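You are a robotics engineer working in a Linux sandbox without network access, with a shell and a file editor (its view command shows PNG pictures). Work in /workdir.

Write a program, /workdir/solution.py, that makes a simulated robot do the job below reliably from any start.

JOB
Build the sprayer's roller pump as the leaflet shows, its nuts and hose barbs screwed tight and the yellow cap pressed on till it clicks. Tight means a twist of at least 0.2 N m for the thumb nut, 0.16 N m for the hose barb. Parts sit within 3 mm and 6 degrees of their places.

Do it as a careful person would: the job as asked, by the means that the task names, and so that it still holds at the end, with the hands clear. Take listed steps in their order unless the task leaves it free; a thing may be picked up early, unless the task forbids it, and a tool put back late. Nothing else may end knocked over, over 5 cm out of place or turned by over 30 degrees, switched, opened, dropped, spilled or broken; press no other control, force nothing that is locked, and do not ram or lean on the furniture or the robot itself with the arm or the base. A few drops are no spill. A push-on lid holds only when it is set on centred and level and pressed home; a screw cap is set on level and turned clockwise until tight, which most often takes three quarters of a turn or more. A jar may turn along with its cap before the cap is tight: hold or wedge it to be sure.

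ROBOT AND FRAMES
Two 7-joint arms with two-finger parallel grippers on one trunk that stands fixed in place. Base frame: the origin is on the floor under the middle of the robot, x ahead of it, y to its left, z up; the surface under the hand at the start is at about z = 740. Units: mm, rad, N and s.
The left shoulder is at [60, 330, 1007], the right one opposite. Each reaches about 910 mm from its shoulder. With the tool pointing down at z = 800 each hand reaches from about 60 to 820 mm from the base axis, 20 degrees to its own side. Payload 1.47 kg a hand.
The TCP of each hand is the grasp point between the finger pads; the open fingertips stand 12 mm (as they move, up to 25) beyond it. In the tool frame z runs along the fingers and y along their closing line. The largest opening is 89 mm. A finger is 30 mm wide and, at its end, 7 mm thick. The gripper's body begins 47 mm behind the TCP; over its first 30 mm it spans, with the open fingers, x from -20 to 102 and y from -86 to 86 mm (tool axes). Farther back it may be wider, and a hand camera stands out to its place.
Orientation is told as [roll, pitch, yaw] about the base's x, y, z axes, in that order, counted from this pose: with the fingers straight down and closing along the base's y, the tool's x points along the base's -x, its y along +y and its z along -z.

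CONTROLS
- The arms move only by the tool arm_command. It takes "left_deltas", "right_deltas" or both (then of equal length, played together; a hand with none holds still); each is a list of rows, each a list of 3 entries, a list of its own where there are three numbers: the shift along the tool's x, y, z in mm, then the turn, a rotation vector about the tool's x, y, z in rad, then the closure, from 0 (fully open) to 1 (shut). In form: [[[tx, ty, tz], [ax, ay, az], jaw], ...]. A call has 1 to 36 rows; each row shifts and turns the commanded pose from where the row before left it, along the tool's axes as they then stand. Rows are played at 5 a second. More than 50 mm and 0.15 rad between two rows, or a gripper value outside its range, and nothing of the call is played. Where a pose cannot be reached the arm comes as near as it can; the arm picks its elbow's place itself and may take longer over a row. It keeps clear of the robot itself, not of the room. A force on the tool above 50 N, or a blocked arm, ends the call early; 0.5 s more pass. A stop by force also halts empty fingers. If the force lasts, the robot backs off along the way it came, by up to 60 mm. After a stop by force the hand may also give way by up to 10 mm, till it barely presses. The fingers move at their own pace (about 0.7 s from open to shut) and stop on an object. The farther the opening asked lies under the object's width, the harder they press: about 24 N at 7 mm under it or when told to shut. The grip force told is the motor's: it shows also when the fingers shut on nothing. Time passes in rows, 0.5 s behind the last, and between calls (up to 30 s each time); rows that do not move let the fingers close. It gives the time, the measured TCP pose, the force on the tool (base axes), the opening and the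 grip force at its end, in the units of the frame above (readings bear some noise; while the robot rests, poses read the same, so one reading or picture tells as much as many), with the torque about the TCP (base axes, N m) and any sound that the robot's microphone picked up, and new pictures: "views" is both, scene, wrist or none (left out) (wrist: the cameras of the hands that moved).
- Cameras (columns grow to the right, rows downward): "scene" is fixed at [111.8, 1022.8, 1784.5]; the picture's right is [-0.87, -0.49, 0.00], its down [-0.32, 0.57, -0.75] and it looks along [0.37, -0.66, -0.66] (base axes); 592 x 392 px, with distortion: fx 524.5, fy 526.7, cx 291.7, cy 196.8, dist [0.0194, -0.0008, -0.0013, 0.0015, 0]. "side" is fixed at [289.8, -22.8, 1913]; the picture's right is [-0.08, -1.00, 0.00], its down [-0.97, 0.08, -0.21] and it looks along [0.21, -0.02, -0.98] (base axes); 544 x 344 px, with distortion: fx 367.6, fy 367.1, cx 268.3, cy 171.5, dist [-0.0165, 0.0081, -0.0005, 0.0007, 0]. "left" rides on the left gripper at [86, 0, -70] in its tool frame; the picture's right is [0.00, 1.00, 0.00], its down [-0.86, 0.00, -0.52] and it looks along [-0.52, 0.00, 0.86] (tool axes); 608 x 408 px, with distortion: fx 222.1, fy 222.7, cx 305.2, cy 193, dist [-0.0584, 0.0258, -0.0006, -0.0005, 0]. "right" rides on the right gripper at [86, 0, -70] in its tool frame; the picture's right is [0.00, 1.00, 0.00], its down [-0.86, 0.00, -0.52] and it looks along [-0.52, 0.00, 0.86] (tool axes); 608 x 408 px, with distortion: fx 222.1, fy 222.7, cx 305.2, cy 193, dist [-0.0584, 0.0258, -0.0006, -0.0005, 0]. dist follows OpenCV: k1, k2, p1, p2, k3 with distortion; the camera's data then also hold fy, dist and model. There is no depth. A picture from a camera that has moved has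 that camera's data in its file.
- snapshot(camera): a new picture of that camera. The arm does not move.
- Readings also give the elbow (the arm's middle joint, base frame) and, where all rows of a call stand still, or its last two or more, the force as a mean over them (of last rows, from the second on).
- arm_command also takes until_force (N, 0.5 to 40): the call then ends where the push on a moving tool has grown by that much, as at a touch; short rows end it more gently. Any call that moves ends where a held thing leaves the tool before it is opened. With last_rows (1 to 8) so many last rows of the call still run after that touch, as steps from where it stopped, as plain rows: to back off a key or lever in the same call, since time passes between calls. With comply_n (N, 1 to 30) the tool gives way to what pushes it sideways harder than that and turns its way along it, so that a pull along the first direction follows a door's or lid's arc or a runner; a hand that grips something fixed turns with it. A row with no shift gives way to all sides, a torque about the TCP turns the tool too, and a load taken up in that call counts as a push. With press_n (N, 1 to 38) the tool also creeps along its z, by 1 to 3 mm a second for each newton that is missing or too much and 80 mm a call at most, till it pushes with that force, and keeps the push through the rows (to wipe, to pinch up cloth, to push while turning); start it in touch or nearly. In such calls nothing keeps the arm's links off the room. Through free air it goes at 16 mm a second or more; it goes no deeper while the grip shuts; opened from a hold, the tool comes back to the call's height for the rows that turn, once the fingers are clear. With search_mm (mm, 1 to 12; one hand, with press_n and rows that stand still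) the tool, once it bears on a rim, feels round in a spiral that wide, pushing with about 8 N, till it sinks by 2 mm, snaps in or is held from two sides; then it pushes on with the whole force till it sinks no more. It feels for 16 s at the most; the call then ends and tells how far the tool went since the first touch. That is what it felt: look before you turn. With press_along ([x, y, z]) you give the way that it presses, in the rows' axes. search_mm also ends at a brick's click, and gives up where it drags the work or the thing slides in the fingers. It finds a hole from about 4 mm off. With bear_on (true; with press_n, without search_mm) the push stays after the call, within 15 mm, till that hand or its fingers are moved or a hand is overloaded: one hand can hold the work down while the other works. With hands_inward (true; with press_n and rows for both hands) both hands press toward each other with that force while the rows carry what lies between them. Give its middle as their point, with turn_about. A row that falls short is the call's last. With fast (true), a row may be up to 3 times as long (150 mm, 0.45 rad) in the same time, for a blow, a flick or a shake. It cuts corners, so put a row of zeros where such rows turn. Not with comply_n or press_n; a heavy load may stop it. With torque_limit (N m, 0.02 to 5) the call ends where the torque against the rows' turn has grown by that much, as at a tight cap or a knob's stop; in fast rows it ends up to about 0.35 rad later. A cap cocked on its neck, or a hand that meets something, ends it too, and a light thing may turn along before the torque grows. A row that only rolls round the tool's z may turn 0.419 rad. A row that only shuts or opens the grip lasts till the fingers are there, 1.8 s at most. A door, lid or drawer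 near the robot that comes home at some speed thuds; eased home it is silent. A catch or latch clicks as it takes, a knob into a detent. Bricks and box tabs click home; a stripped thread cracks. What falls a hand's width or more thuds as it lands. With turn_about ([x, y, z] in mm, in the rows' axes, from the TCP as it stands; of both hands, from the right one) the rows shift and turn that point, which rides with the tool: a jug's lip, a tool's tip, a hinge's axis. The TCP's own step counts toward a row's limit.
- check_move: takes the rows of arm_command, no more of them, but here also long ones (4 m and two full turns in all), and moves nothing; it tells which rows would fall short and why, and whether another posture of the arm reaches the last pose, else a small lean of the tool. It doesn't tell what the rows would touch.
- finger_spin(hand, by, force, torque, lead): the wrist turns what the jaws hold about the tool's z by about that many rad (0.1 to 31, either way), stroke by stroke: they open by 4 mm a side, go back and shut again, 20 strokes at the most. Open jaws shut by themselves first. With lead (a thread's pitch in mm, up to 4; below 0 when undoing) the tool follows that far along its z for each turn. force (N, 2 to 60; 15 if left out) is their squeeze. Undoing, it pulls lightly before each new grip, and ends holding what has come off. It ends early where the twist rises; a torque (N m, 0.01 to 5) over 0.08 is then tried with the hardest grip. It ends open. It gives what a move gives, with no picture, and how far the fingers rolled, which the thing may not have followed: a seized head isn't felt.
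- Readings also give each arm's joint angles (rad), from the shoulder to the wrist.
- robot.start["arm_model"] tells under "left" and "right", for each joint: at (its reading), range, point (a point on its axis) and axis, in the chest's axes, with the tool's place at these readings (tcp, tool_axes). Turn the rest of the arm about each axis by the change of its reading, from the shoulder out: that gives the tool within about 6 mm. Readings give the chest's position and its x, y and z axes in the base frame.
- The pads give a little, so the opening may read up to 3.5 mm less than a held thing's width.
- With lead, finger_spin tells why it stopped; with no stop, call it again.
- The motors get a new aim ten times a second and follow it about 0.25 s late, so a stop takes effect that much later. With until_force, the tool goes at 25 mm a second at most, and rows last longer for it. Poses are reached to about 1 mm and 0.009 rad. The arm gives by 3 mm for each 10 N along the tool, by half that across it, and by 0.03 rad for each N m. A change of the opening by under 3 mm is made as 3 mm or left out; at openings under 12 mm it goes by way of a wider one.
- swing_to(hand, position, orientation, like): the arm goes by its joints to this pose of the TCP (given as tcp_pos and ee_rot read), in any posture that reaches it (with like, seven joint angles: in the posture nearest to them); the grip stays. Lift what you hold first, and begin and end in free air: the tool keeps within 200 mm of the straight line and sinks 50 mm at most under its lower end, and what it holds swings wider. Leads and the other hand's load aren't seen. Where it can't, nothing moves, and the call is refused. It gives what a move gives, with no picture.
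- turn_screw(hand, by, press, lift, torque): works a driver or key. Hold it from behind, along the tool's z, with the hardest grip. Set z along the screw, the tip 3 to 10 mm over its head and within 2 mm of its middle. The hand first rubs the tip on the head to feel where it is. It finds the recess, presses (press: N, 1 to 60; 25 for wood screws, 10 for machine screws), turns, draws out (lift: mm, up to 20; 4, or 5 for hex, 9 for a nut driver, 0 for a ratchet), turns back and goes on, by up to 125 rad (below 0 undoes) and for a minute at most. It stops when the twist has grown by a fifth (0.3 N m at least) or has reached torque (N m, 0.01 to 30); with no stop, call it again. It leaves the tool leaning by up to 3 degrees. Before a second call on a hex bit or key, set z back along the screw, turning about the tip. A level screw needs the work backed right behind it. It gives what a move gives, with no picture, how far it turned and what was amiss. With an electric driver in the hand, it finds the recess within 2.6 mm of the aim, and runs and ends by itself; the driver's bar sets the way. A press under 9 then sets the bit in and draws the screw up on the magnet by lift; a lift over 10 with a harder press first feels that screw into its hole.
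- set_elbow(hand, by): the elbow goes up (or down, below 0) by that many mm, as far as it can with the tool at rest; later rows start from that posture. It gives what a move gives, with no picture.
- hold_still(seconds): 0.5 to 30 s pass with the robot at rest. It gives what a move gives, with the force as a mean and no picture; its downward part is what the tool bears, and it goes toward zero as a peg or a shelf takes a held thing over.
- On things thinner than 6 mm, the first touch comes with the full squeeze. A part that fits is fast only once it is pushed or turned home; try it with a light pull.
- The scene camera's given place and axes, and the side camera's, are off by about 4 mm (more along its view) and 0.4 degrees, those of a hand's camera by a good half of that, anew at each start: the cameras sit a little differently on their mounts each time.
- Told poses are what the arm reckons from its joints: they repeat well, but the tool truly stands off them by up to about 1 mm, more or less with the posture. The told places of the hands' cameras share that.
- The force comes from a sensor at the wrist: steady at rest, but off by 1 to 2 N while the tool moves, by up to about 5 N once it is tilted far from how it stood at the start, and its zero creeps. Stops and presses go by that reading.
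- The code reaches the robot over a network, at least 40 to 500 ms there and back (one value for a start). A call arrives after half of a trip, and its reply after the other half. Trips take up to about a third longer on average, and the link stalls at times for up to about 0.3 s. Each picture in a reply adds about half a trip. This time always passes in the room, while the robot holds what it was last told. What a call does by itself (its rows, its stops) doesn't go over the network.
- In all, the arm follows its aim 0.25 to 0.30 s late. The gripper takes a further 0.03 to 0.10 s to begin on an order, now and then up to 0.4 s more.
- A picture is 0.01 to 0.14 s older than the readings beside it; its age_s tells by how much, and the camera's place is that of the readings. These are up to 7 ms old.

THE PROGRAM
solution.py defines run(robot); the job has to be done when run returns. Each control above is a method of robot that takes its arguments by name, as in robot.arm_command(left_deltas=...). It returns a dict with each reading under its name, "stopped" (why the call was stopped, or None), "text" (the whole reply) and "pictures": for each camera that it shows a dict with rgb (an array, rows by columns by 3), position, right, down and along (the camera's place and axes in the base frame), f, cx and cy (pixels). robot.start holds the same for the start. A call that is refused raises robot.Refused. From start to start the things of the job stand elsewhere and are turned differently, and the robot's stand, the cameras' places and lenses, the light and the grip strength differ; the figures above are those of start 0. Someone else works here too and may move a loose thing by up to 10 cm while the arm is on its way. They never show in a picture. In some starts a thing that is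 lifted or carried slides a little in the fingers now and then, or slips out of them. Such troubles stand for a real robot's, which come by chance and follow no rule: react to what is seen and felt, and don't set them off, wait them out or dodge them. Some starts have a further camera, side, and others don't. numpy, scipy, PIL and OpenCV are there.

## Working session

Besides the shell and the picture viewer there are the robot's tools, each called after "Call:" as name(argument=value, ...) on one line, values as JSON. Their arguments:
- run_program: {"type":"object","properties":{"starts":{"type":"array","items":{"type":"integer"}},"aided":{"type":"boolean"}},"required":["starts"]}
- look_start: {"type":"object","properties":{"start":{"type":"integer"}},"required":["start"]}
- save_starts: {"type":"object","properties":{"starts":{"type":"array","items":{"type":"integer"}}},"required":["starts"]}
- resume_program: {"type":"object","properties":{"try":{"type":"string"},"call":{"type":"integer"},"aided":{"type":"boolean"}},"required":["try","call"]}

Start 0 reads:
t: 0.0
left_tcp_pos: [435.8, 155.1, 1056.8]
left_ee_rot: [0.0, 0.0, -0.002]
left_contact_force: [0.0, 0.0, 0.0]
left_wrist_torque: [0.0, 0.0, 0.0]
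left_width: 88.8
left_grasp_force: 0.1
left_joint angles: [0.7, -0.229, -0.236, 2.018, -0.054, 1.346, -2.66]
left_elbow: [55.0, 350.0, 1304.0]
right_tcp_pos: [374.8, -271.8, 1065.1]
right_ee_rot: [0.0, -0.001, 0.0]
right_contact_force: [0.0, 0.0, 0.0]
right_wrist_torque: [0.0, 0.0, 0.0]
right_width: 88.8
right_grasp_force: 0.0
right_joint angles: [1.248, -0.808, -0.705, 2.227, -0.489, 1.585, -2.433]
right_elbow: [33.9, -516.2, 1238.0]
chest position: [-0.0, -0.0, 1006.8]
chest axes: [[1.0, -0.0004, 0.0], [0.0004, 1.0, 0.0], [0.0, 0.0, 1.0]]
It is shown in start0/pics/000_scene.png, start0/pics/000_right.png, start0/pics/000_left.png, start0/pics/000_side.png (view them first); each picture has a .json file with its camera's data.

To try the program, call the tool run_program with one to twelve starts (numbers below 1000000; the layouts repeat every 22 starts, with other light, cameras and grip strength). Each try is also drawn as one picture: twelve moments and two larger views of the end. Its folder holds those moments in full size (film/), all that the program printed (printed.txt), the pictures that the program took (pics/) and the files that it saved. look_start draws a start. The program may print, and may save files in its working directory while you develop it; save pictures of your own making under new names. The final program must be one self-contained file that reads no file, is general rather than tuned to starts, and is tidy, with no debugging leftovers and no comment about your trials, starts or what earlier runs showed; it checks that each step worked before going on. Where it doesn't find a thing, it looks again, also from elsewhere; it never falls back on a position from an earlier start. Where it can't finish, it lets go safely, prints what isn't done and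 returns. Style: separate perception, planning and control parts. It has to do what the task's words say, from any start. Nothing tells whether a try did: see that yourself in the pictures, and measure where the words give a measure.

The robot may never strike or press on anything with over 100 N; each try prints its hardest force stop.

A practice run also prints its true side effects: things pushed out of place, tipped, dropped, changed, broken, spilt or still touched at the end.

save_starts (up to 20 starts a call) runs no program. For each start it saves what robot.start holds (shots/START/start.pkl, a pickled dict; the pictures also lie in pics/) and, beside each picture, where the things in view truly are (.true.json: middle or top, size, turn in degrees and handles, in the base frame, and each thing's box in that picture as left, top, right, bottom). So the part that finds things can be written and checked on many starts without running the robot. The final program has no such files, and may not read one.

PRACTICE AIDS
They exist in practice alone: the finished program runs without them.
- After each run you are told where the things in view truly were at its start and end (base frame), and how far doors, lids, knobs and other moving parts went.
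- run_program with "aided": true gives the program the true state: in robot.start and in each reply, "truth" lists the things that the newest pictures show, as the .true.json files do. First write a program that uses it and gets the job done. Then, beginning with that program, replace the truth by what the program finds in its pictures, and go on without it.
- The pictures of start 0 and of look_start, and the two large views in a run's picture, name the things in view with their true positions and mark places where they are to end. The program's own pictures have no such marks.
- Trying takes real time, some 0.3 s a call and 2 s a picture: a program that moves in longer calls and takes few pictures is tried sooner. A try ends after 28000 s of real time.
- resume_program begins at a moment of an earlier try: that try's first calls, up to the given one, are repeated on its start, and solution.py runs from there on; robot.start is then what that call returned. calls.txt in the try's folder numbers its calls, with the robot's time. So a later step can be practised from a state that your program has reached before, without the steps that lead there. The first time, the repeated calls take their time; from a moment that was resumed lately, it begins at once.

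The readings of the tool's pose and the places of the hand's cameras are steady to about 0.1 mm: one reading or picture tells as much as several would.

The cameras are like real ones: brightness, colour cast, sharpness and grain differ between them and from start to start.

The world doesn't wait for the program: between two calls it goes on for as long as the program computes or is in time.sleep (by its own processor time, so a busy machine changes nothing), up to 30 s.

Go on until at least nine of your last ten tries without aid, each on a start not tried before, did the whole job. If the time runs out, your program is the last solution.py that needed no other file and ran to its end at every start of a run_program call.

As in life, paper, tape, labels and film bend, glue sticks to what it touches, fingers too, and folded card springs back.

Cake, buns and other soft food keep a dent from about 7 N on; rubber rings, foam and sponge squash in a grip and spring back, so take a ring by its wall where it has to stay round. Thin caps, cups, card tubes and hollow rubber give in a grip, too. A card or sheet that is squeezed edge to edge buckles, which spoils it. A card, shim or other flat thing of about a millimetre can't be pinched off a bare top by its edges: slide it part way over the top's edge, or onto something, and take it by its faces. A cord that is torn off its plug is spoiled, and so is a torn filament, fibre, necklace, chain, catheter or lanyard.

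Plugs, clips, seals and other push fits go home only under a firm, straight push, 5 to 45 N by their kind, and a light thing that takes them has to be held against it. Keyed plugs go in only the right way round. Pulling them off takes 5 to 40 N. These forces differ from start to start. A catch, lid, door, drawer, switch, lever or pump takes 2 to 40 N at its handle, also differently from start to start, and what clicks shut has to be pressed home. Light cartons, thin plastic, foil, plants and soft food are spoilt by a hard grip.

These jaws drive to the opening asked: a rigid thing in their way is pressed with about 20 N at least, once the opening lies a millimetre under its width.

```bash
cd /workdir; ls -laR . | head -50; cat start0/pics/*.json; nproc; free -g; python3 -V; pip list 2>/dev/null
```

```text
.:
total 16
drwxr-xr-x  4 agent agent 4096 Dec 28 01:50 .
drwxr-xr-x 22 root  root  4096 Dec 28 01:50 ..
drwxr-xr-x  2 agent agent 4096 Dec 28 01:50 pics
drwxr-xr-x  3 agent agent 4096 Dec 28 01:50 start0

./pics:
total 8
drwxr-xr-x 2 agent agent 4096 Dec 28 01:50 .
drwxr-xr-x 4 agent agent 4096 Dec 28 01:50 ..

./start0:
total 12
drwxr-xr-x 3 agent agent 4096 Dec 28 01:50 .
drwxr-xr-x 4 agent agent 4096 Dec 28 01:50 ..
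drwxr-xr-x 2 agent agent 4096 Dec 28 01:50 pics

./start0/pics:
total 1428
drwxr-xr-x 2 agent agent   4096 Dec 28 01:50 .
drwxr-xr-x 3 agent agent   4096 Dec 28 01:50 ..
-rw-r--r-- 1 agent agent    269 Jan  1  1970 000_left.json
-rw-r--r-- 1 agent agent 378605 Jan  1  1970 000_left.png
-rw-r--r-- 1 agent agent    275 Jan  1  1970 000_right.json
-rw-r--r-- 1 agent agent 390077 Jan  1  1970 000_right.png
-rw-r--r-- 1 agent agent    277 Jan  1  1970 000_scene.json
-rw-r--r-- 1 agent agent 343421 Jan  1  1970 000_scene.png
-rw-r--r-- 1 agent agent    274 Jan  1  1970 000_side.json
-rw-r--r-- 1 agent agent 318245 Jan  1  1970 000_side.png
{"position": [350.2, 155.8, 1127.3], "right": [0.002, 1.0, 0.0], "down": [0.8556, -0.0018, 0.5176], "along": [0.5176, -0.001, -0.8556], "f": 222.1, "cx": 305.2, "cy": 193.0, "fy": 222.7, "dist": [-0.0584, 0.0258, -0.0006, -0.0005, 0], "model": "radial", "age_s": 0.032}{"position": [288.8, -271.5, 1135.4], "right": [0.0006, 1.0, 0.0002], "down": [0.8554, -0.0006, 0.5179], "along": [0.5179, -0.0002, -0.8554], "f": 222.1, "cx": 305.2, "cy": 193.0, "fy": 222.7, "dist": [-0.0584, 0.0258, -0.0006, -0.0005, 0], "model": "radial", "age_s": 0.035}{"position": [111.8, 1022.8, 1784.5], "right": [-0.8737, -0.4865, 0.0], "down": [-0.3199, 0.5745, -0.7534], "along": [0.3665, -0.6582, -0.6576], "f": 524.5, "cx": 291.7, "cy": 196.8, "fy": 526.7, "dist": [0.0194, -0.0008, -0.0013, 0.0015, 0], "model": "radial", "age_s": 0.046}{"position": [289.8, -22.8, 1913.0], "right": [-0.0774, -0.997, 0.0], "down": [-0.974, 0.0756, -0.2135], "along": [0.2129, -0.0165, -0.9769], "f": 367.6, "cx": 268.3, "cy": 171.5, "fy": 367.1, "dist": [-0.0165, 0.0081, -0.0005, 0.0007, 0], "model": "radial", "age_s": 0.025}2
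               total        used        free      shared  buff/cache   available
Mem:               3           0           3           0           0           3
Swap:              0           0           0
Python 3.13.15
```

View /workdir/start0/pics/000_scene.png

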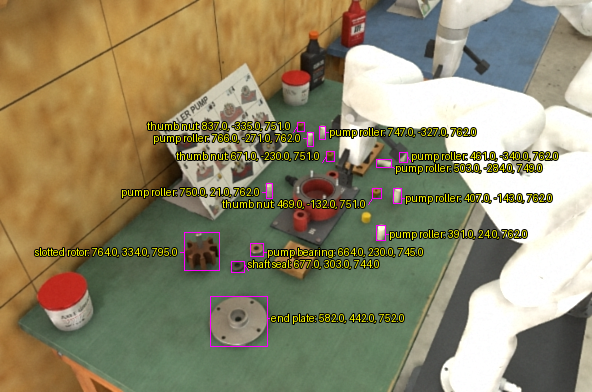

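View /workdir/start0/pics/000_right.png

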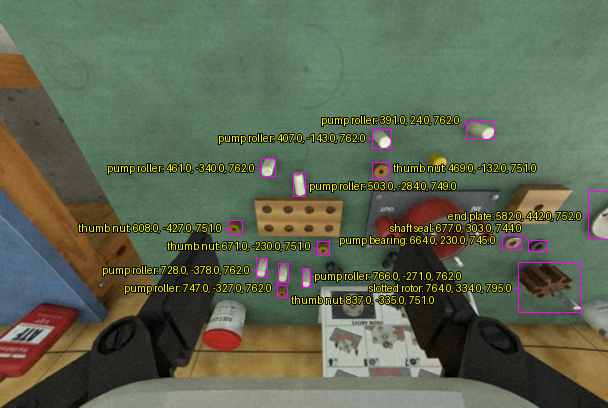

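View /workdir/start0/pics/000_left.png

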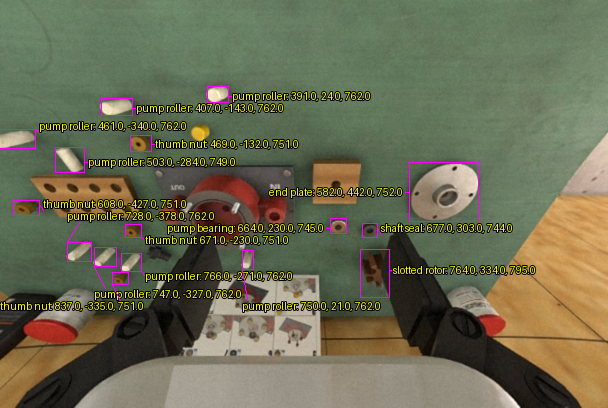

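View /workdir/start0/pics/000_side.png

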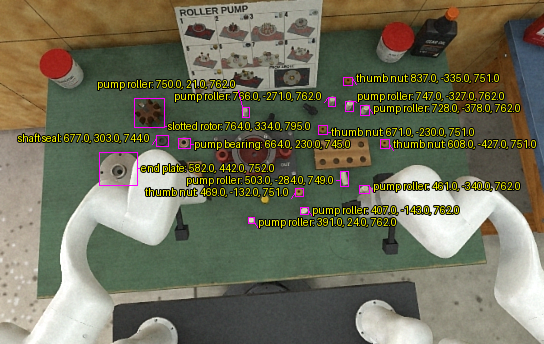

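Call:
save_starts(starts=[0,1,2,3,4,5,6,7,8,9,10,11,12,13,14,15,16,17,18,19])

```text
shots/0: start.pkl, pics/000_scene.true.json, pics/000_right.true.json, pics/000_left.true.json, pics/000_side.true.json
shots/1: start.pkl, pics/000_scene.true.json, pics/000_right.true.json, pics/000_left.true.json, pics/000_side.true.json
shots/2: start.pkl, pics/000_scene.true.json, pics/000_right.true.json, pics/000_left.true.json, pics/000_side.true.json
shots/3: start.pkl, pics/000_scene.true.json, pics/000_right.true.json, pics/000_left.true.json, pics/000_side.true.json
shots/4: start.pkl, pics/000_scene.true.json, pics/000_right.true.json, pics/000_left.true.json, pics/000_side.true.json
shots/5: start.pkl, pics/000_scene.true.json, pics/000_right.true.json, pics/000_left.true.json, pics/000_side.true.json
shots/6: start.pkl, pics/000_scene.true.json, pics/000_right.true.json, pics/000_left.true.json, pics/000_side.true.json
shots/7: start.pkl, pics/000_scene.true.json, pics/000_right.true.json, pics/000_left.true.json, pics/000_side.true.json
shots/8: start.pkl, pics/000_scene.true.json, pics/000_right.true.json, pics/000_left.true.json, pics/000_side.true.json
shots/9: start.pkl, pics/000_scene.true.json, pics/000_right.true.json, pics/000_left.true.json, pics/000_side.true.json
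shots/10: start.pkl, pics/000_scene.true.json, pics/000_right.true.json, pics/000_left.true.json, pics/000_side.true.json
shots/11: start.pkl, pics/000_scene.true.json, pics/000_right.true.json, pics/000_left.true.json, pics/000_side.true.json
shots/12: start.pkl, pics/000_scene.true.json, pics/000_right.true.json, pics/000_left.true.json, pics/000_side.true.json
shots/13: start.pkl, pics/000_scene.true.json, pics/000_right.true.json, pics/000_left.true.json, pics/000_side.true.json
shots/14: start.pkl, pics/000_scene.true.json, pics/000_right.true.json, pics/000_left.true.json, pics/000_side.true.json
shots/15: start.pkl, pics/000_scene.true.json, pics/000_right.true.json, pics/000_left.true.json, pics/000_side.true.json
shots/16: start.pkl, pics/000_scene.true.json, pics/000_right.true.json, pics/000_left.true.json, pics/000_side.true.json
shots/17: start.pkl, pics/000_scene.true.json, pics/000_right.true.json, pics/000_left.true.json, pics/000_side.true.json
shots/18: start.pkl, pics/000_scene.true.json, pics/000_right.true.json, pics/000_left.true.json, pics/000_side.true.json
shots/19: start.pkl, pics/000_scene.true.json, pics/000_right.true.json, pics/000_left.true.json, pics/000_side.true.json
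```

Call:
save_starts(starts=[20,21])

```text
shots/20: start.pkl, pics/000_scene.true.json, pics/000_right.true.json, pics/000_left.true.json, pics/000_side.true.json
shots/21: start.pkl, pics/000_scene.true.json, pics/000_right.true.json, pics/000_left.true.json, pics/000_side.true.json
```

```bash
cd /workdir; ls -R shots/0; cat shots/0/pics/000_side.true.json; python3 -c "
import pickle
d=pickle.load(open('shots/0/start.pkl','rb'))
for k,v in d.items():
    if k=='pictures':
        for c,p in v.items(): print(c,{a:(b if a!='rgb' else b.shape) for a,b in p.items()})
    else: print(k,v)
"; python3 -c "
import numpy,scipy,cv2,PIL;print(numpy.__version__,scipy.__version__,cv2.__version__,PIL.__version__)
try:
    import matplotlib; print('mpl')
except Exception as e: print(e)
"
```

```text
shots/0:
pics
start.pkl

shots/0/pics:
000_left.json
000_left.png
000_left.true.json
000_right.json
000_right.png
000_right.true.json
000_scene.json
000_scene.png
000_scene.true.json
000_side.json
000_side.png
000_side.true.json
{"time_s": 0.0, "things": [{"name": "slotted rotor", "centre": [764.0, 334.0, 795.0], "size": [81.0, 81.0, 111.0], "yaw": -160.0, "tilt": 0, "foot_top_z": [740.0, 851.0], "box": [134, 98, 164, 127]}, {"name": "pump roller", "centre": [766.0, -271.0, 762.0], "size": [19.0, 19.0, 44.0], "yaw": 100.0, "tilt": 0, "foot_top_z": [740.0, 784.0], "box": [328, 97, 335, 106]}, {"name": "pump roller", "centre": [391.0, 24.0, 762.0], "size": [19.0, 19.0, 44.0], "yaw": 70.0, "tilt": 0, "foot_top_z": [740.0, 784.0], "box": [248, 217, 254, 223]}, {"name": "pump roller", "centre": [747.0, -327.0, 762.0], "size": [19.0, 19.0, 44.0], "yaw": 88.0, "tilt": 0, "foot_top_z": [740.0, 784.0], "box": [345, 101, 353, 111]}, {"name": "pump roller", "centre": [728.0, -378.0, 762.0],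 "size": [19.0, 19.0, 44.0], "yaw": 104.0, "tilt": 0, "foot_top_z": [740.0, 784.0], "box": [360, 105, 369, 115]}, {"name": "pump roller", "centre": [503.0, -284.0, 749.0], "size": [19.0, 19.0, 44.0], "yaw": -82.0, "tilt": 90, "foot_top_z": [736.0, 762.0], "box": [340, 171, 348, 186]}, {"name": "pump roller", "centre": [750.0, 21.0, 762.0], "size": [19.0, 19.0, 44.0], "yaw": -135.0, "tilt": 0, "foot_top_z": [740.0, 784.0], "box": [242, 107, 249, 117]}, {"name": "pump roller", "centre": [461.0, -340.0, 762.0], "size": [19.0, 19.0, 44.0], "yaw": 64.0, "tilt": 0, "foot_top_z": [740.0, 784.0], "box": [359, 185, 369, 193]}, {"name": "pump roller", "centre": [407.0, -143.0, 762.0], "size": [19.0, 19.0, 44.0], "yaw": -173.0, "tilt": 0, "foot_top_z": [740.0, 784.0], "box": [300, 207, 308, 214]}, {"name": "end plate", "centre": [582.0, 442.0, 752.0], "size": [135.0, 135.0, 24.0], "yaw": -137.0, "tilt": 0, "foot_top_z": [740.0, 764.0], "box": [99, 152, 137, 185]}, {"name": "shaft seal", "centre": [677.0, 303.0, 744.0], "size": [35.0, 35.0, 8.0], "yaw": -121.0, "tilt": 0, "foot_top_z": [740.0, 748.0], "box": [156, 135, 168, 146]}, {"name": "pump bearing", "centre": [664.0, 230.0, 745.0], "size": [35.0, 35.0, 11.0], "yaw": -25.0, "tilt": 0, "foot_top_z": [740.0, 751.0], "box": [178, 138, 190, 148]}, {"name": "thumb nut", "centre": [671.0, -230.0, 751.0], "size": [26.0, 26.0, 23.0], "yaw": -23.0, "tilt": 0, "foot_top_z": [740.0, 763.0], "box": [318, 125, 327, 134]}, {"name": "thumb nut", "centre": [608.0, -427.0, 751.0], "size": [26.0, 26.0, 23.0], "yaw": 79.0, "tilt": 0, "foot_top_z": [740.0, 763.0], "box": [380, 139, 389, 148]}, {"name": "thumb nut", "centre": [469.0, -132.0, 751.0], "size": [26.0, 26.0, 23.0], "yaw": 97.0, "tilt": 0, "foot_top_z": [740.0, 763.0], "box": [295, 188,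 303, 196]}, {"name": "thumb nut", "centre": [837.0, -335.0, 751.0], "size": [26.0, 26.0, 23.0], "yaw": -83.0, "tilt": 0, "foot_top_z": [740.0, 763.0], "box": [343, 77, 352, 85]}]}stopped None
text t: 0.0
left_tcp_pos: [435.8, 155.1, 1056.8]
left_ee_rot: [0.0, 0.0, -0.002]
left_contact_force: [0.0, 0.0, 0.0]
left_wrist_torque: [0.0, 0.0, 0.0]
left_width: 88.8
left_grasp_force: 0.1
left_joint angles: [0.7, -0.229, -0.236, 2.018, -0.054, 1.346, -2.66]
left_elbow: [55.0, 350.0, 1304.0]
right_tcp_pos: [374.8, -271.8, 1065.1]
right_ee_rot: [0.0, -0.001, 0.0]
right_contact_force: [0.0, 0.0, 0.0]
right_wrist_torque: [0.0, 0.0, 0.0]
right_width: 88.8
right_grasp_force: 0.0
right_joint angles: [1.248, -0.808, -0.705, 2.227, -0.489, 1.585, -2.433]
right_elbow: [33.9, -516.2, 1238.0]
chest position: [-0.0, -0.0, 1006.8]
chest axes: [[1.0, -0.0004, 0.0], [0.0004, 1.0, 0.0], [0.0, 0.0, 1.0]]
t 0.0
left_tcp_pos [435.8, 155.1, 1056.8]
left_ee_rot [0.0, 0.0, -0.002]
left_contact_force [0.0, 0.0, 0.0]
left_wrist_torque [0.0, 0.0, 0.0]
left_width 88.8
left_grasp_force 0.1
left_joint angles [0.7, -0.229, -0.236, 2.018, -0.054, 1.346, -2.66]
left_elbow [55.0, 350.0, 1304.0]
right_tcp_pos [374.8, -271.8, 1065.1]
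right_ee_rot [0.0, -0.001, 0.0]
right_contact_force [0.0, 0.0, 0.0]
right_wrist_torque [0.0, 0.0, 0.0]
right_width 88.8
right_grasp_force 0.0
right_joint angles [1.248, -0.808, -0.705, 2.227, -0.489, 1.585, -2.433]
right_elbow [33.9, -516.2, 1238.0]
chest position [-0.0, -0.0, 1006.8]
chest axes [[1.0, -0.0004, 0.0], [0.0004, 1.0, 0.0], [0.0, 0.0, 1.0]]
scene {'position': array([ 111.8, 1022.8, 1784.5]), 'right': array([-0.8737, -0.4865,  0.    ]), 'down': array([-0.3199,  0.5745, -0.7534]), 'along': array([ 0.3665, -0.6582, -0.6576]), 'f': 524.5, 'cx': 291.7, 'cy': 196.8, 'fy': 526.7, 'dist': array([ 0.0194, -0.0008, -0.0013,  0.0015,  0.    ]), 'model': 'radial', 'age_s': 0.046, 'rgb': (392, 592, 3)}
right {'position': array([ 288.8, -271.5, 1135.4]), 'right': array([6.e-04, 1.e+00, 2.e-04]), 'down': array([ 8.554e-01, -6.000e-04,  5.179e-01]), 'along': array([ 5.179e-01, -2.000e-04, -8.554e-01]), 'f': 222.1, 'cx': 305.2, 'cy': 193.0, 'fy': 222.7, 'dist': array([-0.0584,  0.0258, -0.0006, -0.0005,  0.    ]), 'model': 'radial', 'age_s': 0.035, 'rgb': (408, 608, 3)}
left {'position': array([ 350.2,  155.8, 1127.3]), 'right': array([0.002, 1.   , 0.   ]), 'down': array([ 0.8556, -0.0018,  0.5176]), 'along': array([ 0.5176, -0.001 , -0.8556]), 'f': 222.1, 'cx': 305.2, 'cy': 193.0, 'fy': 222.7, 'dist': array([-0.0584,  0.0258, -0.0006, -0.0005,  0.    ]), 'model': 'radial', 'age_s': 0.032, 'rgb': (408, 608, 3)}
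side {'position': array([ 289.8,  -22.8, 1913. ]), 'right': array([-0.0774, -0.997 ,  0.    ]), 'down': array([-0.974 ,  0.0756, -0.2135]), 'along': array([ 0.2129, -0.0165, -0.9769]), 'f': 367.6, 'cx': 268.3, 'cy': 171.5, 'fy': 367.1, 'dist': array([-0.0165,  0.0081, -0.0005,  0.0007,  0.    ]), 'model': 'radial', 'age_s': 0.025, 'rgb': (344, 544, 3)}
arm_model {'left': {'at': [0.70058, -0.22846, -0.23527, 2.01708, -0.05376, 1.34652, -2.66006], 'range': [[-3.05433, 3.05433], [-2.02458, 2.05949], [-3.05433, 3.05433], [-0.05236, 3.15905], [-3.05433, 3.05433], [-1.65806, 3.10669], [-3.05433, 3.05433]], 'point': [[60.0, 330.0, 0.0], [60.0, 330.0, 0.0], [9.3, 372.8, 285.4], [55.2, 350.1, 297.0], [368.1, 190.6, 296.5], [368.1, 190.6, 296.5], [435.4, 155.3, 199.5]], 'axis': [[0.0, 0.0, -1.0], [0.6446, 0.7645, 0.0], [0.1731, -0.146, -0.974], [0.4533, 0.8898, -0.0528], [-0.8635, 0.453, 0.2217], [0.4645, 0.8856, -0.0003], [-0.0005, 0.0007, 1.0]], 'slides': [False, False, False, False, False, False, False], 'tcp': [435.5, 155.2, 49.7], 'tool_axes': [[-1.0, 0.0016, -0.0005], [0.0016, 1.0, -0.0007], [0.0005, -0.0007, -1.0]]}, 'right': {'at': [1.24808, -0.80809, -0.70511, 2.22652, -0.48887, 1.58528, -2.43281], 'range': [[-3.05433, 3.05433], [-2.02458, 2.05949], [-3.05433, 3.05433], [-0.05236, 3.15905], [-3.05433, 3.05433], [-1.65806, 3.10669], [-3.05433, 3.05433]], 'point': [[60.0, -330.0, 0.0], [60.0, -330.0, 0.0], [-7.2, -530.9, 202.4], [33.9, -515.5, 231.3], [316.7, -320.9, 305.0], [316.7, -320.9, 305.0], [374.5, -271.5, 208.0]], 'axis': [[0.0, 0.0, 1.0], [-0.9484, 0.3171, 0.0], [-0.2293, -0.6857, 0.6909], [-0.5803, 0.6661, 0.4685], [0.7592, 0.6507, 0.0151], [-0.6508, 0.7593, -0.0012], [0.0013, -0.0004, -1.0]], 'slides': [False, False, False, False, False, False, False], 'tcp': [374.7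, -271.5, 58.2], 'tool_axes': [[-1.0, 0.0002, -0.0013], [0.0002, 1.0, -0.0004], [0.0013, -0.0004, -1.0]]}}
2.3.5 1.16.1 4.12.0 12.3.0
No module named 'matplotlib'
```

```bash
cd /workdir; python3 -c "
import json,glob,os
for s in range(22):
    th={}
    cams=[]
    for f in sorted(glob.glob(f'shots/{s}/pics/*.true.json')):
        cams.append(f.split('_')[-1].split('.')[0])
        for t in json.load(open(f))['things']:
            th[(t['name'],tuple(t['centre']))]=t
    print('START',s,cams)
    for k in sorted(th):
        t=th[k]; print('   ',t['name'],t['centre'],t['size'],t['yaw'],t['tilt'],t['foot_top_z'],{a:b for a,b in t.items() if a not in('name','centre','size','yaw','tilt','foot_top_z','box')})
" > truths.txt; head -100 truths.txt; grep START truths.txt
python3 -c "
from PIL import Image
im=Image.open('shots/0/pics/000_side.png').crop((160,0,400,240)).resize((1200,1200),Image.LANCZOS);im.save('/tmp/a.png')"
```

```text
START 0 ['left', 'right', 'scene', 'side']
    end plate [582.0, 442.0, 752.0] [135.0, 135.0, 24.0] -137.0 0 [740.0, 764.0] {}
    pump bearing [664.0, 230.0, 745.0] [35.0, 35.0, 11.0] -25.0 0 [740.0, 751.0] {}
    pump roller [391.0, 24.0, 762.0] [19.0, 19.0, 44.0] 70.0 0 [740.0, 784.0] {}
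    pump roller [407.0, -143.0, 762.0] [19.0, 19.0, 44.0] -173.0 0 [740.0, 784.0] {}
    pump roller [461.0, -340.0, 762.0] [19.0, 19.0, 44.0] 64.0 0 [740.0, 784.0] {}
    pump roller [503.0, -284.0, 749.0] [19.0, 19.0, 44.0] -82.0 90 [736.0, 762.0] {}
    pump roller [728.0, -378.0, 762.0] [19.0, 19.0, 44.0] 104.0 0 [740.0, 784.0] {}
    pump roller [747.0, -327.0, 762.0] [19.0, 19.0, 44.0] 88.0 0 [740.0, 784.0] {}
    pump roller [750.0, 21.0, 762.0] [19.0, 19.0, 44.0] -135.0 0 [740.0, 784.0] {}
    pump roller [766.0, -271.0, 762.0] [19.0, 19.0, 44.0] 100.0 0 [740.0, 784.0] {}
    shaft seal [677.0, 303.0, 744.0] [35.0, 35.0, 8.0] -121.0 0 [740.0, 748.0] {}
    slotted rotor [764.0, 334.0, 795.0] [81.0, 81.0, 111.0] -160.0 0 [740.0, 851.0] {}
    thumb nut [469.0, -132.0, 751.0] [26.0, 26.0, 23.0] 97.0 0 [740.0, 763.0] {}
    thumb nut [608.0, -427.0, 751.0] [26.0, 26.0, 23.0] 79.0 0 [740.0, 763.0] {}
    thumb nut [671.0, -230.0, 751.0] [26.0, 26.0, 23.0] -23.0 0 [740.0, 763.0] {}
    thumb nut [837.0, -335.0, 751.0] [26.0, 26.0, 23.0] -83.0 0 [740.0, 763.0] {}
START 1 ['left', 'right', 'scene', 'side']
    end plate [613.0, 466.0, 752.0] [135.0, 135.0, 24.0] 66.0 0 [740.0, 764.0] {}
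    pump bearing [721.0, 324.0, 745.0] [35.0, 35.0, 11.0] 177.0 0 [740.0, 751.0] {}
    pump roller [352.0, -16.0, 762.0] [19.0, 19.0, 44.0] -25.0 0 [740.0, 784.0] {}
    pump roller [388.0, 46.0, 762.0] [19.0, 19.0, 44.0] 23.0 0 [740.0, 784.0] {}
    pump roller [417.0, -151.0, 762.0] [19.0, 19.0, 44.0] 38.0 0 [740.0, 784.0] {}
    pump roller [442.0, -37.0, 762.0] [19.0, 19.0, 44.0] -46.0 0 [740.0, 784.0] {}
    pump roller [465.0, -301.0, 762.0] [19.0, 19.0, 44.0] -54.0 0 [740.0, 784.0] {}
    pump roller [467.0, 5.0, 762.0] [19.0, 19.0, 44.0] 58.0 0 [740.0, 784.0] {}
    pump roller [675.0, -222.0, 762.0] [19.0, 19.0, 44.0] 102.0 0 [740.0, 784.0] {}
    pump roller [738.0, -176.0, 762.0] [19.0, 19.0, 44.0] 15.0 0 [740.0, 784.0] {}
    shaft seal [474.0, 115.0, 744.0] [35.0, 35.0, 8.0] 65.0 0 [740.0, 748.0] {}
    slotted rotor [726.0, 124.0, 795.0] [81.0, 81.0, 111.0] -98.0 0 [740.0, 851.0] {}
    thumb nut [422.0, -239.0, 751.0] [26.0, 26.0, 23.0] 135.0 0 [740.0, 763.0] {}
    thumb nut [684.0, -148.0, 751.0] [26.0, 26.0, 23.0] -8.0 0 [740.0, 763.0] {}
    thumb nut [748.0, 265.0, 751.0] [26.0, 26.0, 23.0] 43.0 0 [740.0, 763.0] {}
    thumb nut [754.0, -7.0, 751.0] [26.0, 26.0, 23.0] -147.0 0 [740.0, 763.0] {}
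START 2 ['left', 'right', 'scene', 'side']
    end plate [379.0, 414.0, 752.0] [135.0, 135.0, 24.0] -157.0 0 [740.0, 764.0] {}
    pump bearing [591.0, 449.0, 745.0] [35.0, 35.0, 11.0] -114.0 0 [740.0, 751.0] {}
    pump roller [426.0, -331.0, 762.0] [19.0, 19.0, 44.0] -58.0 0 [740.0, 784.0] {}
    pump roller [483.0, 38.0, 762.0] [19.0, 19.0, 44.0] 95.0 0 [740.0, 784.0] {}
    pump roller [501.0, -30.0, 762.0] [19.0, 19.0, 44.0] 50.0 0 [740.0, 784.0] {}
    pump roller [672.0, -76.0, 762.0] [19.0, 19.0, 44.0] 63.0 0 [740.0, 784.0] {}
    pump roller [719.0, -41.0, 762.0] [19.0, 19.0, 44.0] 45.0 0 [740.0, 784.0] {}
    pump roller [764.0, -175.0, 762.0] [19.0, 19.0, 44.0] 13.0 0 [740.0, 784.0] {}
    pump roller [771.0, -225.0, 762.0] [19.0, 19.0, 44.0] -70.0 0 [740.0, 784.0] {}
    pump roller [817.0, -198.0, 762.0] [19.0, 19.0, 44.0] -168.0 0 [740.0, 784.0] {}
    shaft seal [685.0, 323.0, 744.0] [35.0, 35.0, 8.0] -137.0 0 [740.0, 748.0] {}
    slotted rotor [700.0, 205.0, 795.0] [81.0, 81.0, 111.0] -78.0 0 [740.0, 851.0] {}
    thumb nut [369.0, -94.0, 751.0] [26.0, 26.0, 23.0] -160.0 0 [740.0, 763.0] {}
    thumb nut [421.0, 116.0, 751.0] [26.0, 26.0, 23.0] -128.0 0 [740.0, 763.0] {}
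    thumb nut [600.0, -331.0, 751.0] [26.0, 26.0, 23.0] -8.0 0 [740.0, 763.0] {}
    thumb nut [724.0, 83.0, 751.0] [26.0, 26.0, 23.0] 140.0 0 [740.0, 763.0] {}
START 3 ['left', 'right', 'scene', 'side']
    end plate [654.0, 487.0, 752.0] [135.0, 135.0, 24.0] -153.0 0 [740.0, 764.0] {}
    pump bearing [532.0, 275.0, 745.0] [35.0, 35.0, 11.0] -84.0 0 [740.0, 751.0] {}
    pump roller [414.0, -67.0, 762.0] [19.0, 19.0, 44.0] -100.0 0 [740.0, 784.0] {}
    pump roller [433.0, -300.0, 762.0] [19.0, 19.0, 44.0] -5.0 0 [740.0, 784.0] {}
    pump roller [474.0, -191.0, 762.0] [19.0, 19.0, 44.0] 129.0 0 [740.0, 784.0] {}
    pump roller [632.0, -301.0, 762.0] [19.0, 19.0, 44.0] 96.0 0 [740.0, 784.0] {}
    pump roller [657.0, -178.0, 762.0] [19.0, 19.0, 44.0] 48.0 0 [740.0, 784.0] {}
    pump roller [709.0, -231.0, 762.0] [19.0, 19.0, 44.0] -75.0 0 [740.0, 784.0] {}
    pump roller [734.0, 4.0, 762.0] [19.0, 19.0, 44.0] 45.0 0 [740.0, 784.0] {}
    pump roller [883.0, -169.0, 762.0] [19.0, 19.0, 44.0] 3.0 0 [740.0, 784.0] {}
    shaft seal [675.0, 242.0, 744.0] [35.0, 35.0, 8.0] 23.0 0 [740.0, 748.0] {}
    slotted rotor [429.0, 292.0, 792.0] [81.0, 81.0, 111.0] -167.0 25 [718.0, 867.0] {}
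    thumb nut [383.0, -194.0, 751.0] [26.0, 26.0, 23.0] -34.0 0 [740.0, 763.0] {}
    thumb nut [652.0, -252.0, 751.0] [26.0, 26.0, 23.0] -61.0 0 [740.0, 763.0] {}
    thumb nut [737.0, -171.0, 751.0] [26.0, 26.0, 23.0] -177.0 0 [740.0, 763.0] {}
    thumb nut [744.0, -292.0, 751.0] [26.0, 26.0, 23.0] 25.0 0 [740.0, 763.0] {}
START 4 ['left', 'right', 'scene', 'side']
    end plate [521.0, 393.0, 752.0] [135.0, 135.0, 24.0] -55.0 0 [740.0, 764.0] {}
    pump bearing [771.0, 296.0, 745.0] [35.0, 35.0, 11.0] 76.0 0 [740.0, 751.0] {}
    pump roller [450.0, -65.0, 762.0] [19.0, 19.0, 44.0] -66.0 0 [740.0, 784.0] {}
    pump roller [454.0, -204.0, 762.0] [19.0, 19.0, 44.0] -78.0 0 [740.0, 784.0] {}
    pump roller [477.0, -359.0, 762.0] [19.0, 19.0, 44.0] -16.0 0 [740.0, 784.0] {}
    pump roller [521.0, -120.0, 762.0] [19.0, 19.0, 44.0] 17.0 0 [740.0, 784.0] {}
    pump roller [522.0, -256.0, 762.0] [19.0, 19.0, 44.0] 127.0 0 [740.0, 784.0] {}
    pump roller [697.0, -206.0, 762.0] [19.0, 19.0, 44.0] 97.0 0 [740.0, 784.0] {}
    pump roller [729.0, -280.0, 762.0] [19.0, 19.0, 44.0] 67.0 0 [740.0, 784.0] {}
    pump roller [756.0, -173.0, 762.0] [19.0, 19.0, 44.0] 147.0 0 [740.0, 784.0] {}
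    shaft seal [862.0, 350.0, 744.0] [35.0, 35.0, 8.0] -99.0 0 [740.0, 748.0] {}
    slotted rotor [454.0, 77.0, 795.0] [81.0, 81.0, 111.0] -22.0 0 [740.0, 851.0] {}
    thumb nut [406.0, -286.0, 751.0] [26.0, 26.0, 23.0] -156.0 0 [740.0, 763.0] {}
    thumb nut [593.0, -454.0, 751.0] [26.0, 26.0, 23.0] 91.0 0 [740.0, 763.0] {}
    thumb nut [762.0, -429.0, 751.0] [26.0, 26.0, 23.0] -63.0 0 [740.0, 763.0] {}
    thumb nut [773.0, 39.0, 751.0] [26.0, 26.0, 23.0] 31.0 0 [740.0, 763.0] {}
START 5 ['left', 'right', 'scene', 'side']
    end plate [615.0, 554.0, 752.0] [135.0, 135.0, 24.0] 59.0 0 [740.0, 764.0] {}
    pump bearing [733.0, 299.0, 745.0] [35.0, 35.0, 11.0] -23.0 0 [740.0, 751.0] {}
    pump roller [424.0, -153.0, 762.0] [19.0, 19.0, 44.0] -25.0 0 [740.0, 784.0] {}
    pump roller [444.0, 87.0, 762.0] [19.0, 19.0, 44.0] 51.0 0 [740.0, 784.0] {}
    pump roller [482.0, -248.0, 762.0] [19.0, 19.0, 44.0] 4.0 0 [740.0, 784.0] {}
    pump roller [644.0, -215.0, 762.0] [19.0, 19.0, 44.0] -131.0 0 [740.0, 784.0] {}
    pump roller [647.0, -131.0, 762.0] [19.0, 19.0, 44.0] 47.0 0 [740.0, 784.0] {}
    pump roller [663.0, -61.0, 762.0] [19.0, 19.0, 44.0] -106.0 0 [740.0, 784.0] {}
    pump roller [711.0, 157.0, 762.0] [19.0, 19.0, 44.0] 21.0 0 [740.0, 784.0] {}
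    pump roller [728.0, -15.0, 762.0] [19.0, 19.0, 44.0] 168.0 0 [740.0, 784.0] {}
    shaft seal [367.0, 237.0, 744.0] [35.0, 35.0, 8.0] 64.0 0 [740.0, 748.0] {}
    slotted rotor [653.0, 356.0, 792.0] [81.0, 81.0, 111.0] 26.0 25 [719.0, 866.0] {}
    thumb nut [314.0, -26.0, 751.0] [26.0, 26.0, 23.0] -34.0 0 [740.0, 763.0] {}
    thumb nut [413.0, -7.0, 751.0] [26.0, 26.0, 23.0] -82.0 0 [740.0, 763.0] {}
START 0 ['left', 'right', 'scene', 'side']
START 1 ['left', 'right', 'scene', 'side']
START 2 ['left', 'right', 'scene', 'side']
START 3 ['left', 'right', 'scene', 'side']
START 4 ['left', 'right', 'scene', 'side']
START 5 ['left', 'right', 'scene', 'side']
START 6 ['left', 'right', 'scene', 'side']
START 7 ['left', 'right', 'scene', 'side']
START 8 ['left', 'right', 'scene', 'side']
START 9 ['left', 'right', 'scene', 'side']
START 10 ['left', 'right', 'scene', 'side']
START 11 ['left', 'right', 'scene', 'side']
START 12 ['left', 'right', 'scene', 'side']
START 13 ['left', 'right', 'scene', 'side']
START 14 ['left', 'right', 'scene', 'side']
START 15 ['left', 'right', 'scene', 'side']
START 16 ['left', 'right', 'scene', 'side']
START 17 ['left', 'right', 'scene', 'side']
START 18 ['left', 'right', 'scene', 'side']
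START 19 ['left', 'right', 'scene', 'side']
START 20 ['left', 'right', 'scene', 'side']
START 21 ['left', 'right', 'scene', 'side']
```

View /tmp/a.png

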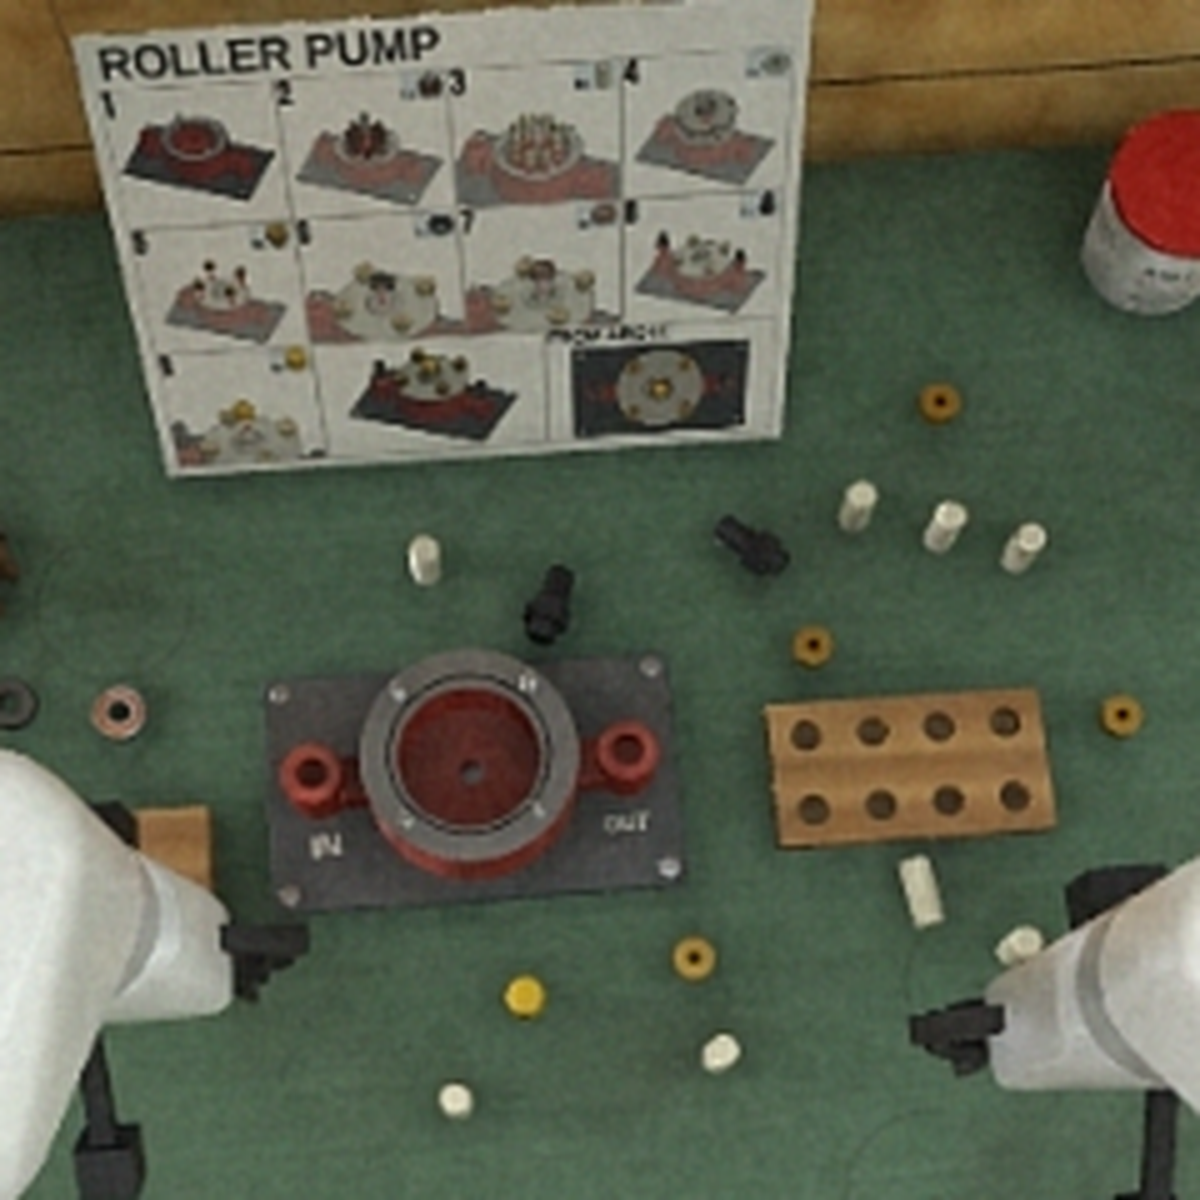

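```bash
cd /workdir; python3 -c "
from PIL import Image, ImageDraw
for k in range(4):
    W=Image.new('RGB',(1632,1548))
    for i in range(6):
        s=k*6+i
        if s>21: break
        im=Image.open(f'shots/{s}/pics/000_side.png').resize((816,516),Image.LANCZOS)
        ImageDraw.Draw(im).text((5,5),str(s),fill=(255,255,0))
        W.paste(im,((i%2)*816,(i//2)*516))
    W.save(f'/tmp/m{k}.png')
"; grep -v ' 0 \[' truths.txt | grep -v START | wc -l; grep -E "START|rotor|plate" truths.txt; grep -E "START|roller|nut|seal|bearing" truths.txt | grep -v ' 0 \['
```

```text
5
START 0 ['left', 'right', 'scene', 'side']
    end plate [582.0, 442.0, 752.0] [135.0, 135.0, 24.0] -137.0 0 [740.0, 764.0] {}
    slotted rotor [764.0, 334.0, 795.0] [81.0, 81.0, 111.0] -160.0 0 [740.0, 851.0] {}
START 1 ['left', 'right', 'scene', 'side']
    end plate [613.0, 466.0, 752.0] [135.0, 135.0, 24.0] 66.0 0 [740.0, 764.0] {}
    slotted rotor [726.0, 124.0, 795.0] [81.0, 81.0, 111.0] -98.0 0 [740.0, 851.0] {}
START 2 ['left', 'right', 'scene', 'side']
    end plate [379.0, 414.0, 752.0] [135.0, 135.0, 24.0] -157.0 0 [740.0, 764.0] {}
    slotted rotor [700.0, 205.0, 795.0] [81.0, 81.0, 111.0] -78.0 0 [740.0, 851.0] {}
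START 3 ['left', 'right', 'scene', 'side']
    end plate [654.0, 487.0, 752.0] [135.0, 135.0, 24.0] -153.0 0 [740.0, 764.0] {}
    slotted rotor [429.0, 292.0, 792.0] [81.0, 81.0, 111.0] -167.0 25 [718.0, 867.0] {}
START 4 ['left', 'right', 'scene', 'side']
    end plate [521.0, 393.0, 752.0] [135.0, 135.0, 24.0] -55.0 0 [740.0, 764.0] {}
    slotted rotor [454.0, 77.0, 795.0] [81.0, 81.0, 111.0] -22.0 0 [740.0, 851.0] {}
START 5 ['left', 'right', 'scene', 'side']
    end plate [615.0, 554.0, 752.0] [135.0, 135.0, 24.0] 59.0 0 [740.0, 764.0] {}
    slotted rotor [653.0, 356.0, 792.0] [81.0, 81.0, 111.0] 26.0 25 [719.0, 866.0] {}
START 6 ['left', 'right', 'scene', 'side']
    end plate [582.0, 611.0, 752.0] [135.0, 135.0, 24.0] 66.0 0 [740.0, 764.0] {}
    slotted rotor [374.0, 275.0, 795.0] [81.0, 81.0, 111.0] 172.0 0 [740.0, 851.0] {}
START 7 ['left', 'right', 'scene', 'side']
    end plate [728.0, 310.0, 752.0] [135.0, 135.0, 24.0] -15.0 0 [740.0, 764.0] {}
    slotted rotor [700.0, -99.0, 795.0] [81.0, 81.0, 111.0] -80.0 0 [740.0, 851.0] {}
START 8 ['left', 'right', 'scene', 'side']
    end plate [540.0, 624.0, 752.0] [135.0, 135.0, 24.0] -156.0 0 [740.0, 764.0] {}
    slotted rotor [384.0, 197.0, 795.0] [81.0, 81.0, 111.0] -128.0 0 [740.0, 851.0] {}
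START 9 ['left', 'right', 'scene', 'side']
    end plate [588.0, 565.0, 752.0] [135.0, 135.0, 24.0] -36.0 0 [740.0, 764.0] {}
    slotted rotor [674.0, 255.0, 795.0] [81.0, 81.0, 111.0] 180.0 0 [740.0, 851.0] {}
START 10 ['left', 'right', 'scene', 'side']
    end plate [497.0, 403.0, 752.0] [135.0, 135.0, 24.0] -73.0 0 [740.0, 764.0] {}
    slotted rotor [450.0, 224.0, 792.0] [81.0, 81.0, 111.0] 135.0 25 [724.0, 860.0] {}
START 11 ['left', 'right', 'scene', 'side']
    end plate [599.0, 473.0, 752.0] [135.0, 135.0, 24.0] -96.0 0 [740.0, 764.0] {}
    slotted rotor [408.0, 56.0, 795.0] [81.0, 81.0, 111.0] 170.0 0 [740.0, 851.0] {}
START 12 ['left', 'right', 'scene', 'side']
    end plate [711.0, 579.0, 752.0] [135.0, 135.0, 24.0] -20.0 0 [740.0, 764.0] {}
    slotted rotor [357.0, 215.0, 792.0] [81.0, 81.0, 111.0] 103.0 25 [718.0, 867.0] {}
START 13 ['left', 'right', 'scene', 'side']
    end plate [625.0, 543.0, 752.0] [135.0, 135.0, 24.0] 68.0 0 [740.0, 764.0] {}
    slotted rotor [687.0, 336.0, 795.0] [81.0, 81.0, 111.0] 27.0 0 [740.0, 851.0] {}
START 14 ['left', 'right', 'scene', 'side']
    end plate [514.0, 474.0, 752.0] [135.0, 135.0, 24.0] -110.0 0 [740.0, 764.0] {}
    slotted rotor [673.0, 306.0, 795.0] [81.0, 81.0, 111.0] 170.0 0 [740.0, 851.0] {}
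START 15 ['left', 'right', 'scene', 'side']
    end plate [570.0, 463.0, 752.0] [135.0, 135.0, 24.0] -106.0 0 [740.0, 764.0] {}
    slotted rotor [539.0, -97.0, 803.0] [81.0, 81.0, 111.0] 69.0 0 [748.0, 859.0] {}
START 16 ['left', 'right', 'scene', 'side']
    end plate [626.0, 559.0, 752.0] [135.0, 135.0, 24.0] 133.0 0 [740.0, 764.0] {}
    slotted rotor [716.0, 203.0, 795.0] [81.0, 81.0, 111.0] -86.0 0 [740.0, 851.0] {}
START 17 ['left', 'right', 'scene', 'side']
    end plate [612.0, 602.0, 752.0] [135.0, 135.0, 24.0] 102.0 0 [740.0, 764.0] {}
    slotted rotor [695.0, 317.0, 795.0] [81.0, 81.0, 111.0] -76.0 0 [740.0, 851.0] {}
START 18 ['left', 'right', 'scene', 'side']
    end plate [409.0, 454.0, 752.0] [135.0, 135.0, 24.0] -79.0 0 [740.0, 764.0] {}
    slotted rotor [662.0, 296.0, 795.0] [81.0, 81.0, 111.0] 116.0 0 [740.0, 851.0] {}
START 19 ['left', 'right', 'scene', 'side']
    end plate [573.0, 458.0, 752.0] [135.0, 135.0, 24.0] -148.0 0 [740.0, 764.0] {}
    slotted rotor [508.0, 212.0, 795.0] [81.0, 81.0, 111.0] 138.0 0 [740.0, 851.0] {}
START 20 ['left', 'right', 'scene', 'side']
    end plate [423.0, 604.0, 752.0] [135.0, 135.0, 24.0] -143.0 0 [740.0, 764.0] {}
    slotted rotor [457.0, 214.0, 795.0] [81.0, 81.0, 111.0] 82.0 0 [740.0, 851.0] {}
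START 21 ['left', 'right', 'scene', 'side']
    end plate [536.0, 424.0, 752.0] [135.0, 135.0, 24.0] -51.0 0 [740.0, 764.0] {}
    slotted rotor [753.0, 396.0, 795.0] [81.0, 81.0, 111.0] -90.0 0 [740.0, 851.0] {}
    pump roller [503.0, -284.0, 749.0] [19.0, 19.0, 44.0] -82.0 90 [736.0, 762.0] {}
START 1 ['left', 'right', 'scene', 'side']
START 2 ['left', 'right', 'scene', 'side']
START 3 ['left', 'right', 'scene', 'side']
START 4 ['left', 'right', 'scene', 'side']
START 5 ['left', 'right', 'scene', 'side']
START 6 ['left', 'right', 'scene', 'side']
START 7 ['left', 'right', 'scene', 'side']
START 8 ['left', 'right', 'scene', 'side']
START 9 ['left', 'right', 'scene', 'side']
START 10 ['left', 'right', 'scene', 'side']
START 11 ['left', 'right', 'scene', 'side']
START 12 ['left', 'right', 'scene', 'side']
START 13 ['left', 'right', 'scene', 'side']
START 14 ['left', 'right', 'scene', 'side']
START 15 ['left', 'right', 'scene', 'side']
START 16 ['left', 'right', 'scene', 'side']
START 17 ['left', 'right', 'scene', 'side']
START 18 ['left', 'right', 'scene', 'side']
START 19 ['left', 'right', 'scene', 'side']
START 20 ['left', 'right', 'scene', 'side']
START 21 ['left', 'right', 'scene', 'side']
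```

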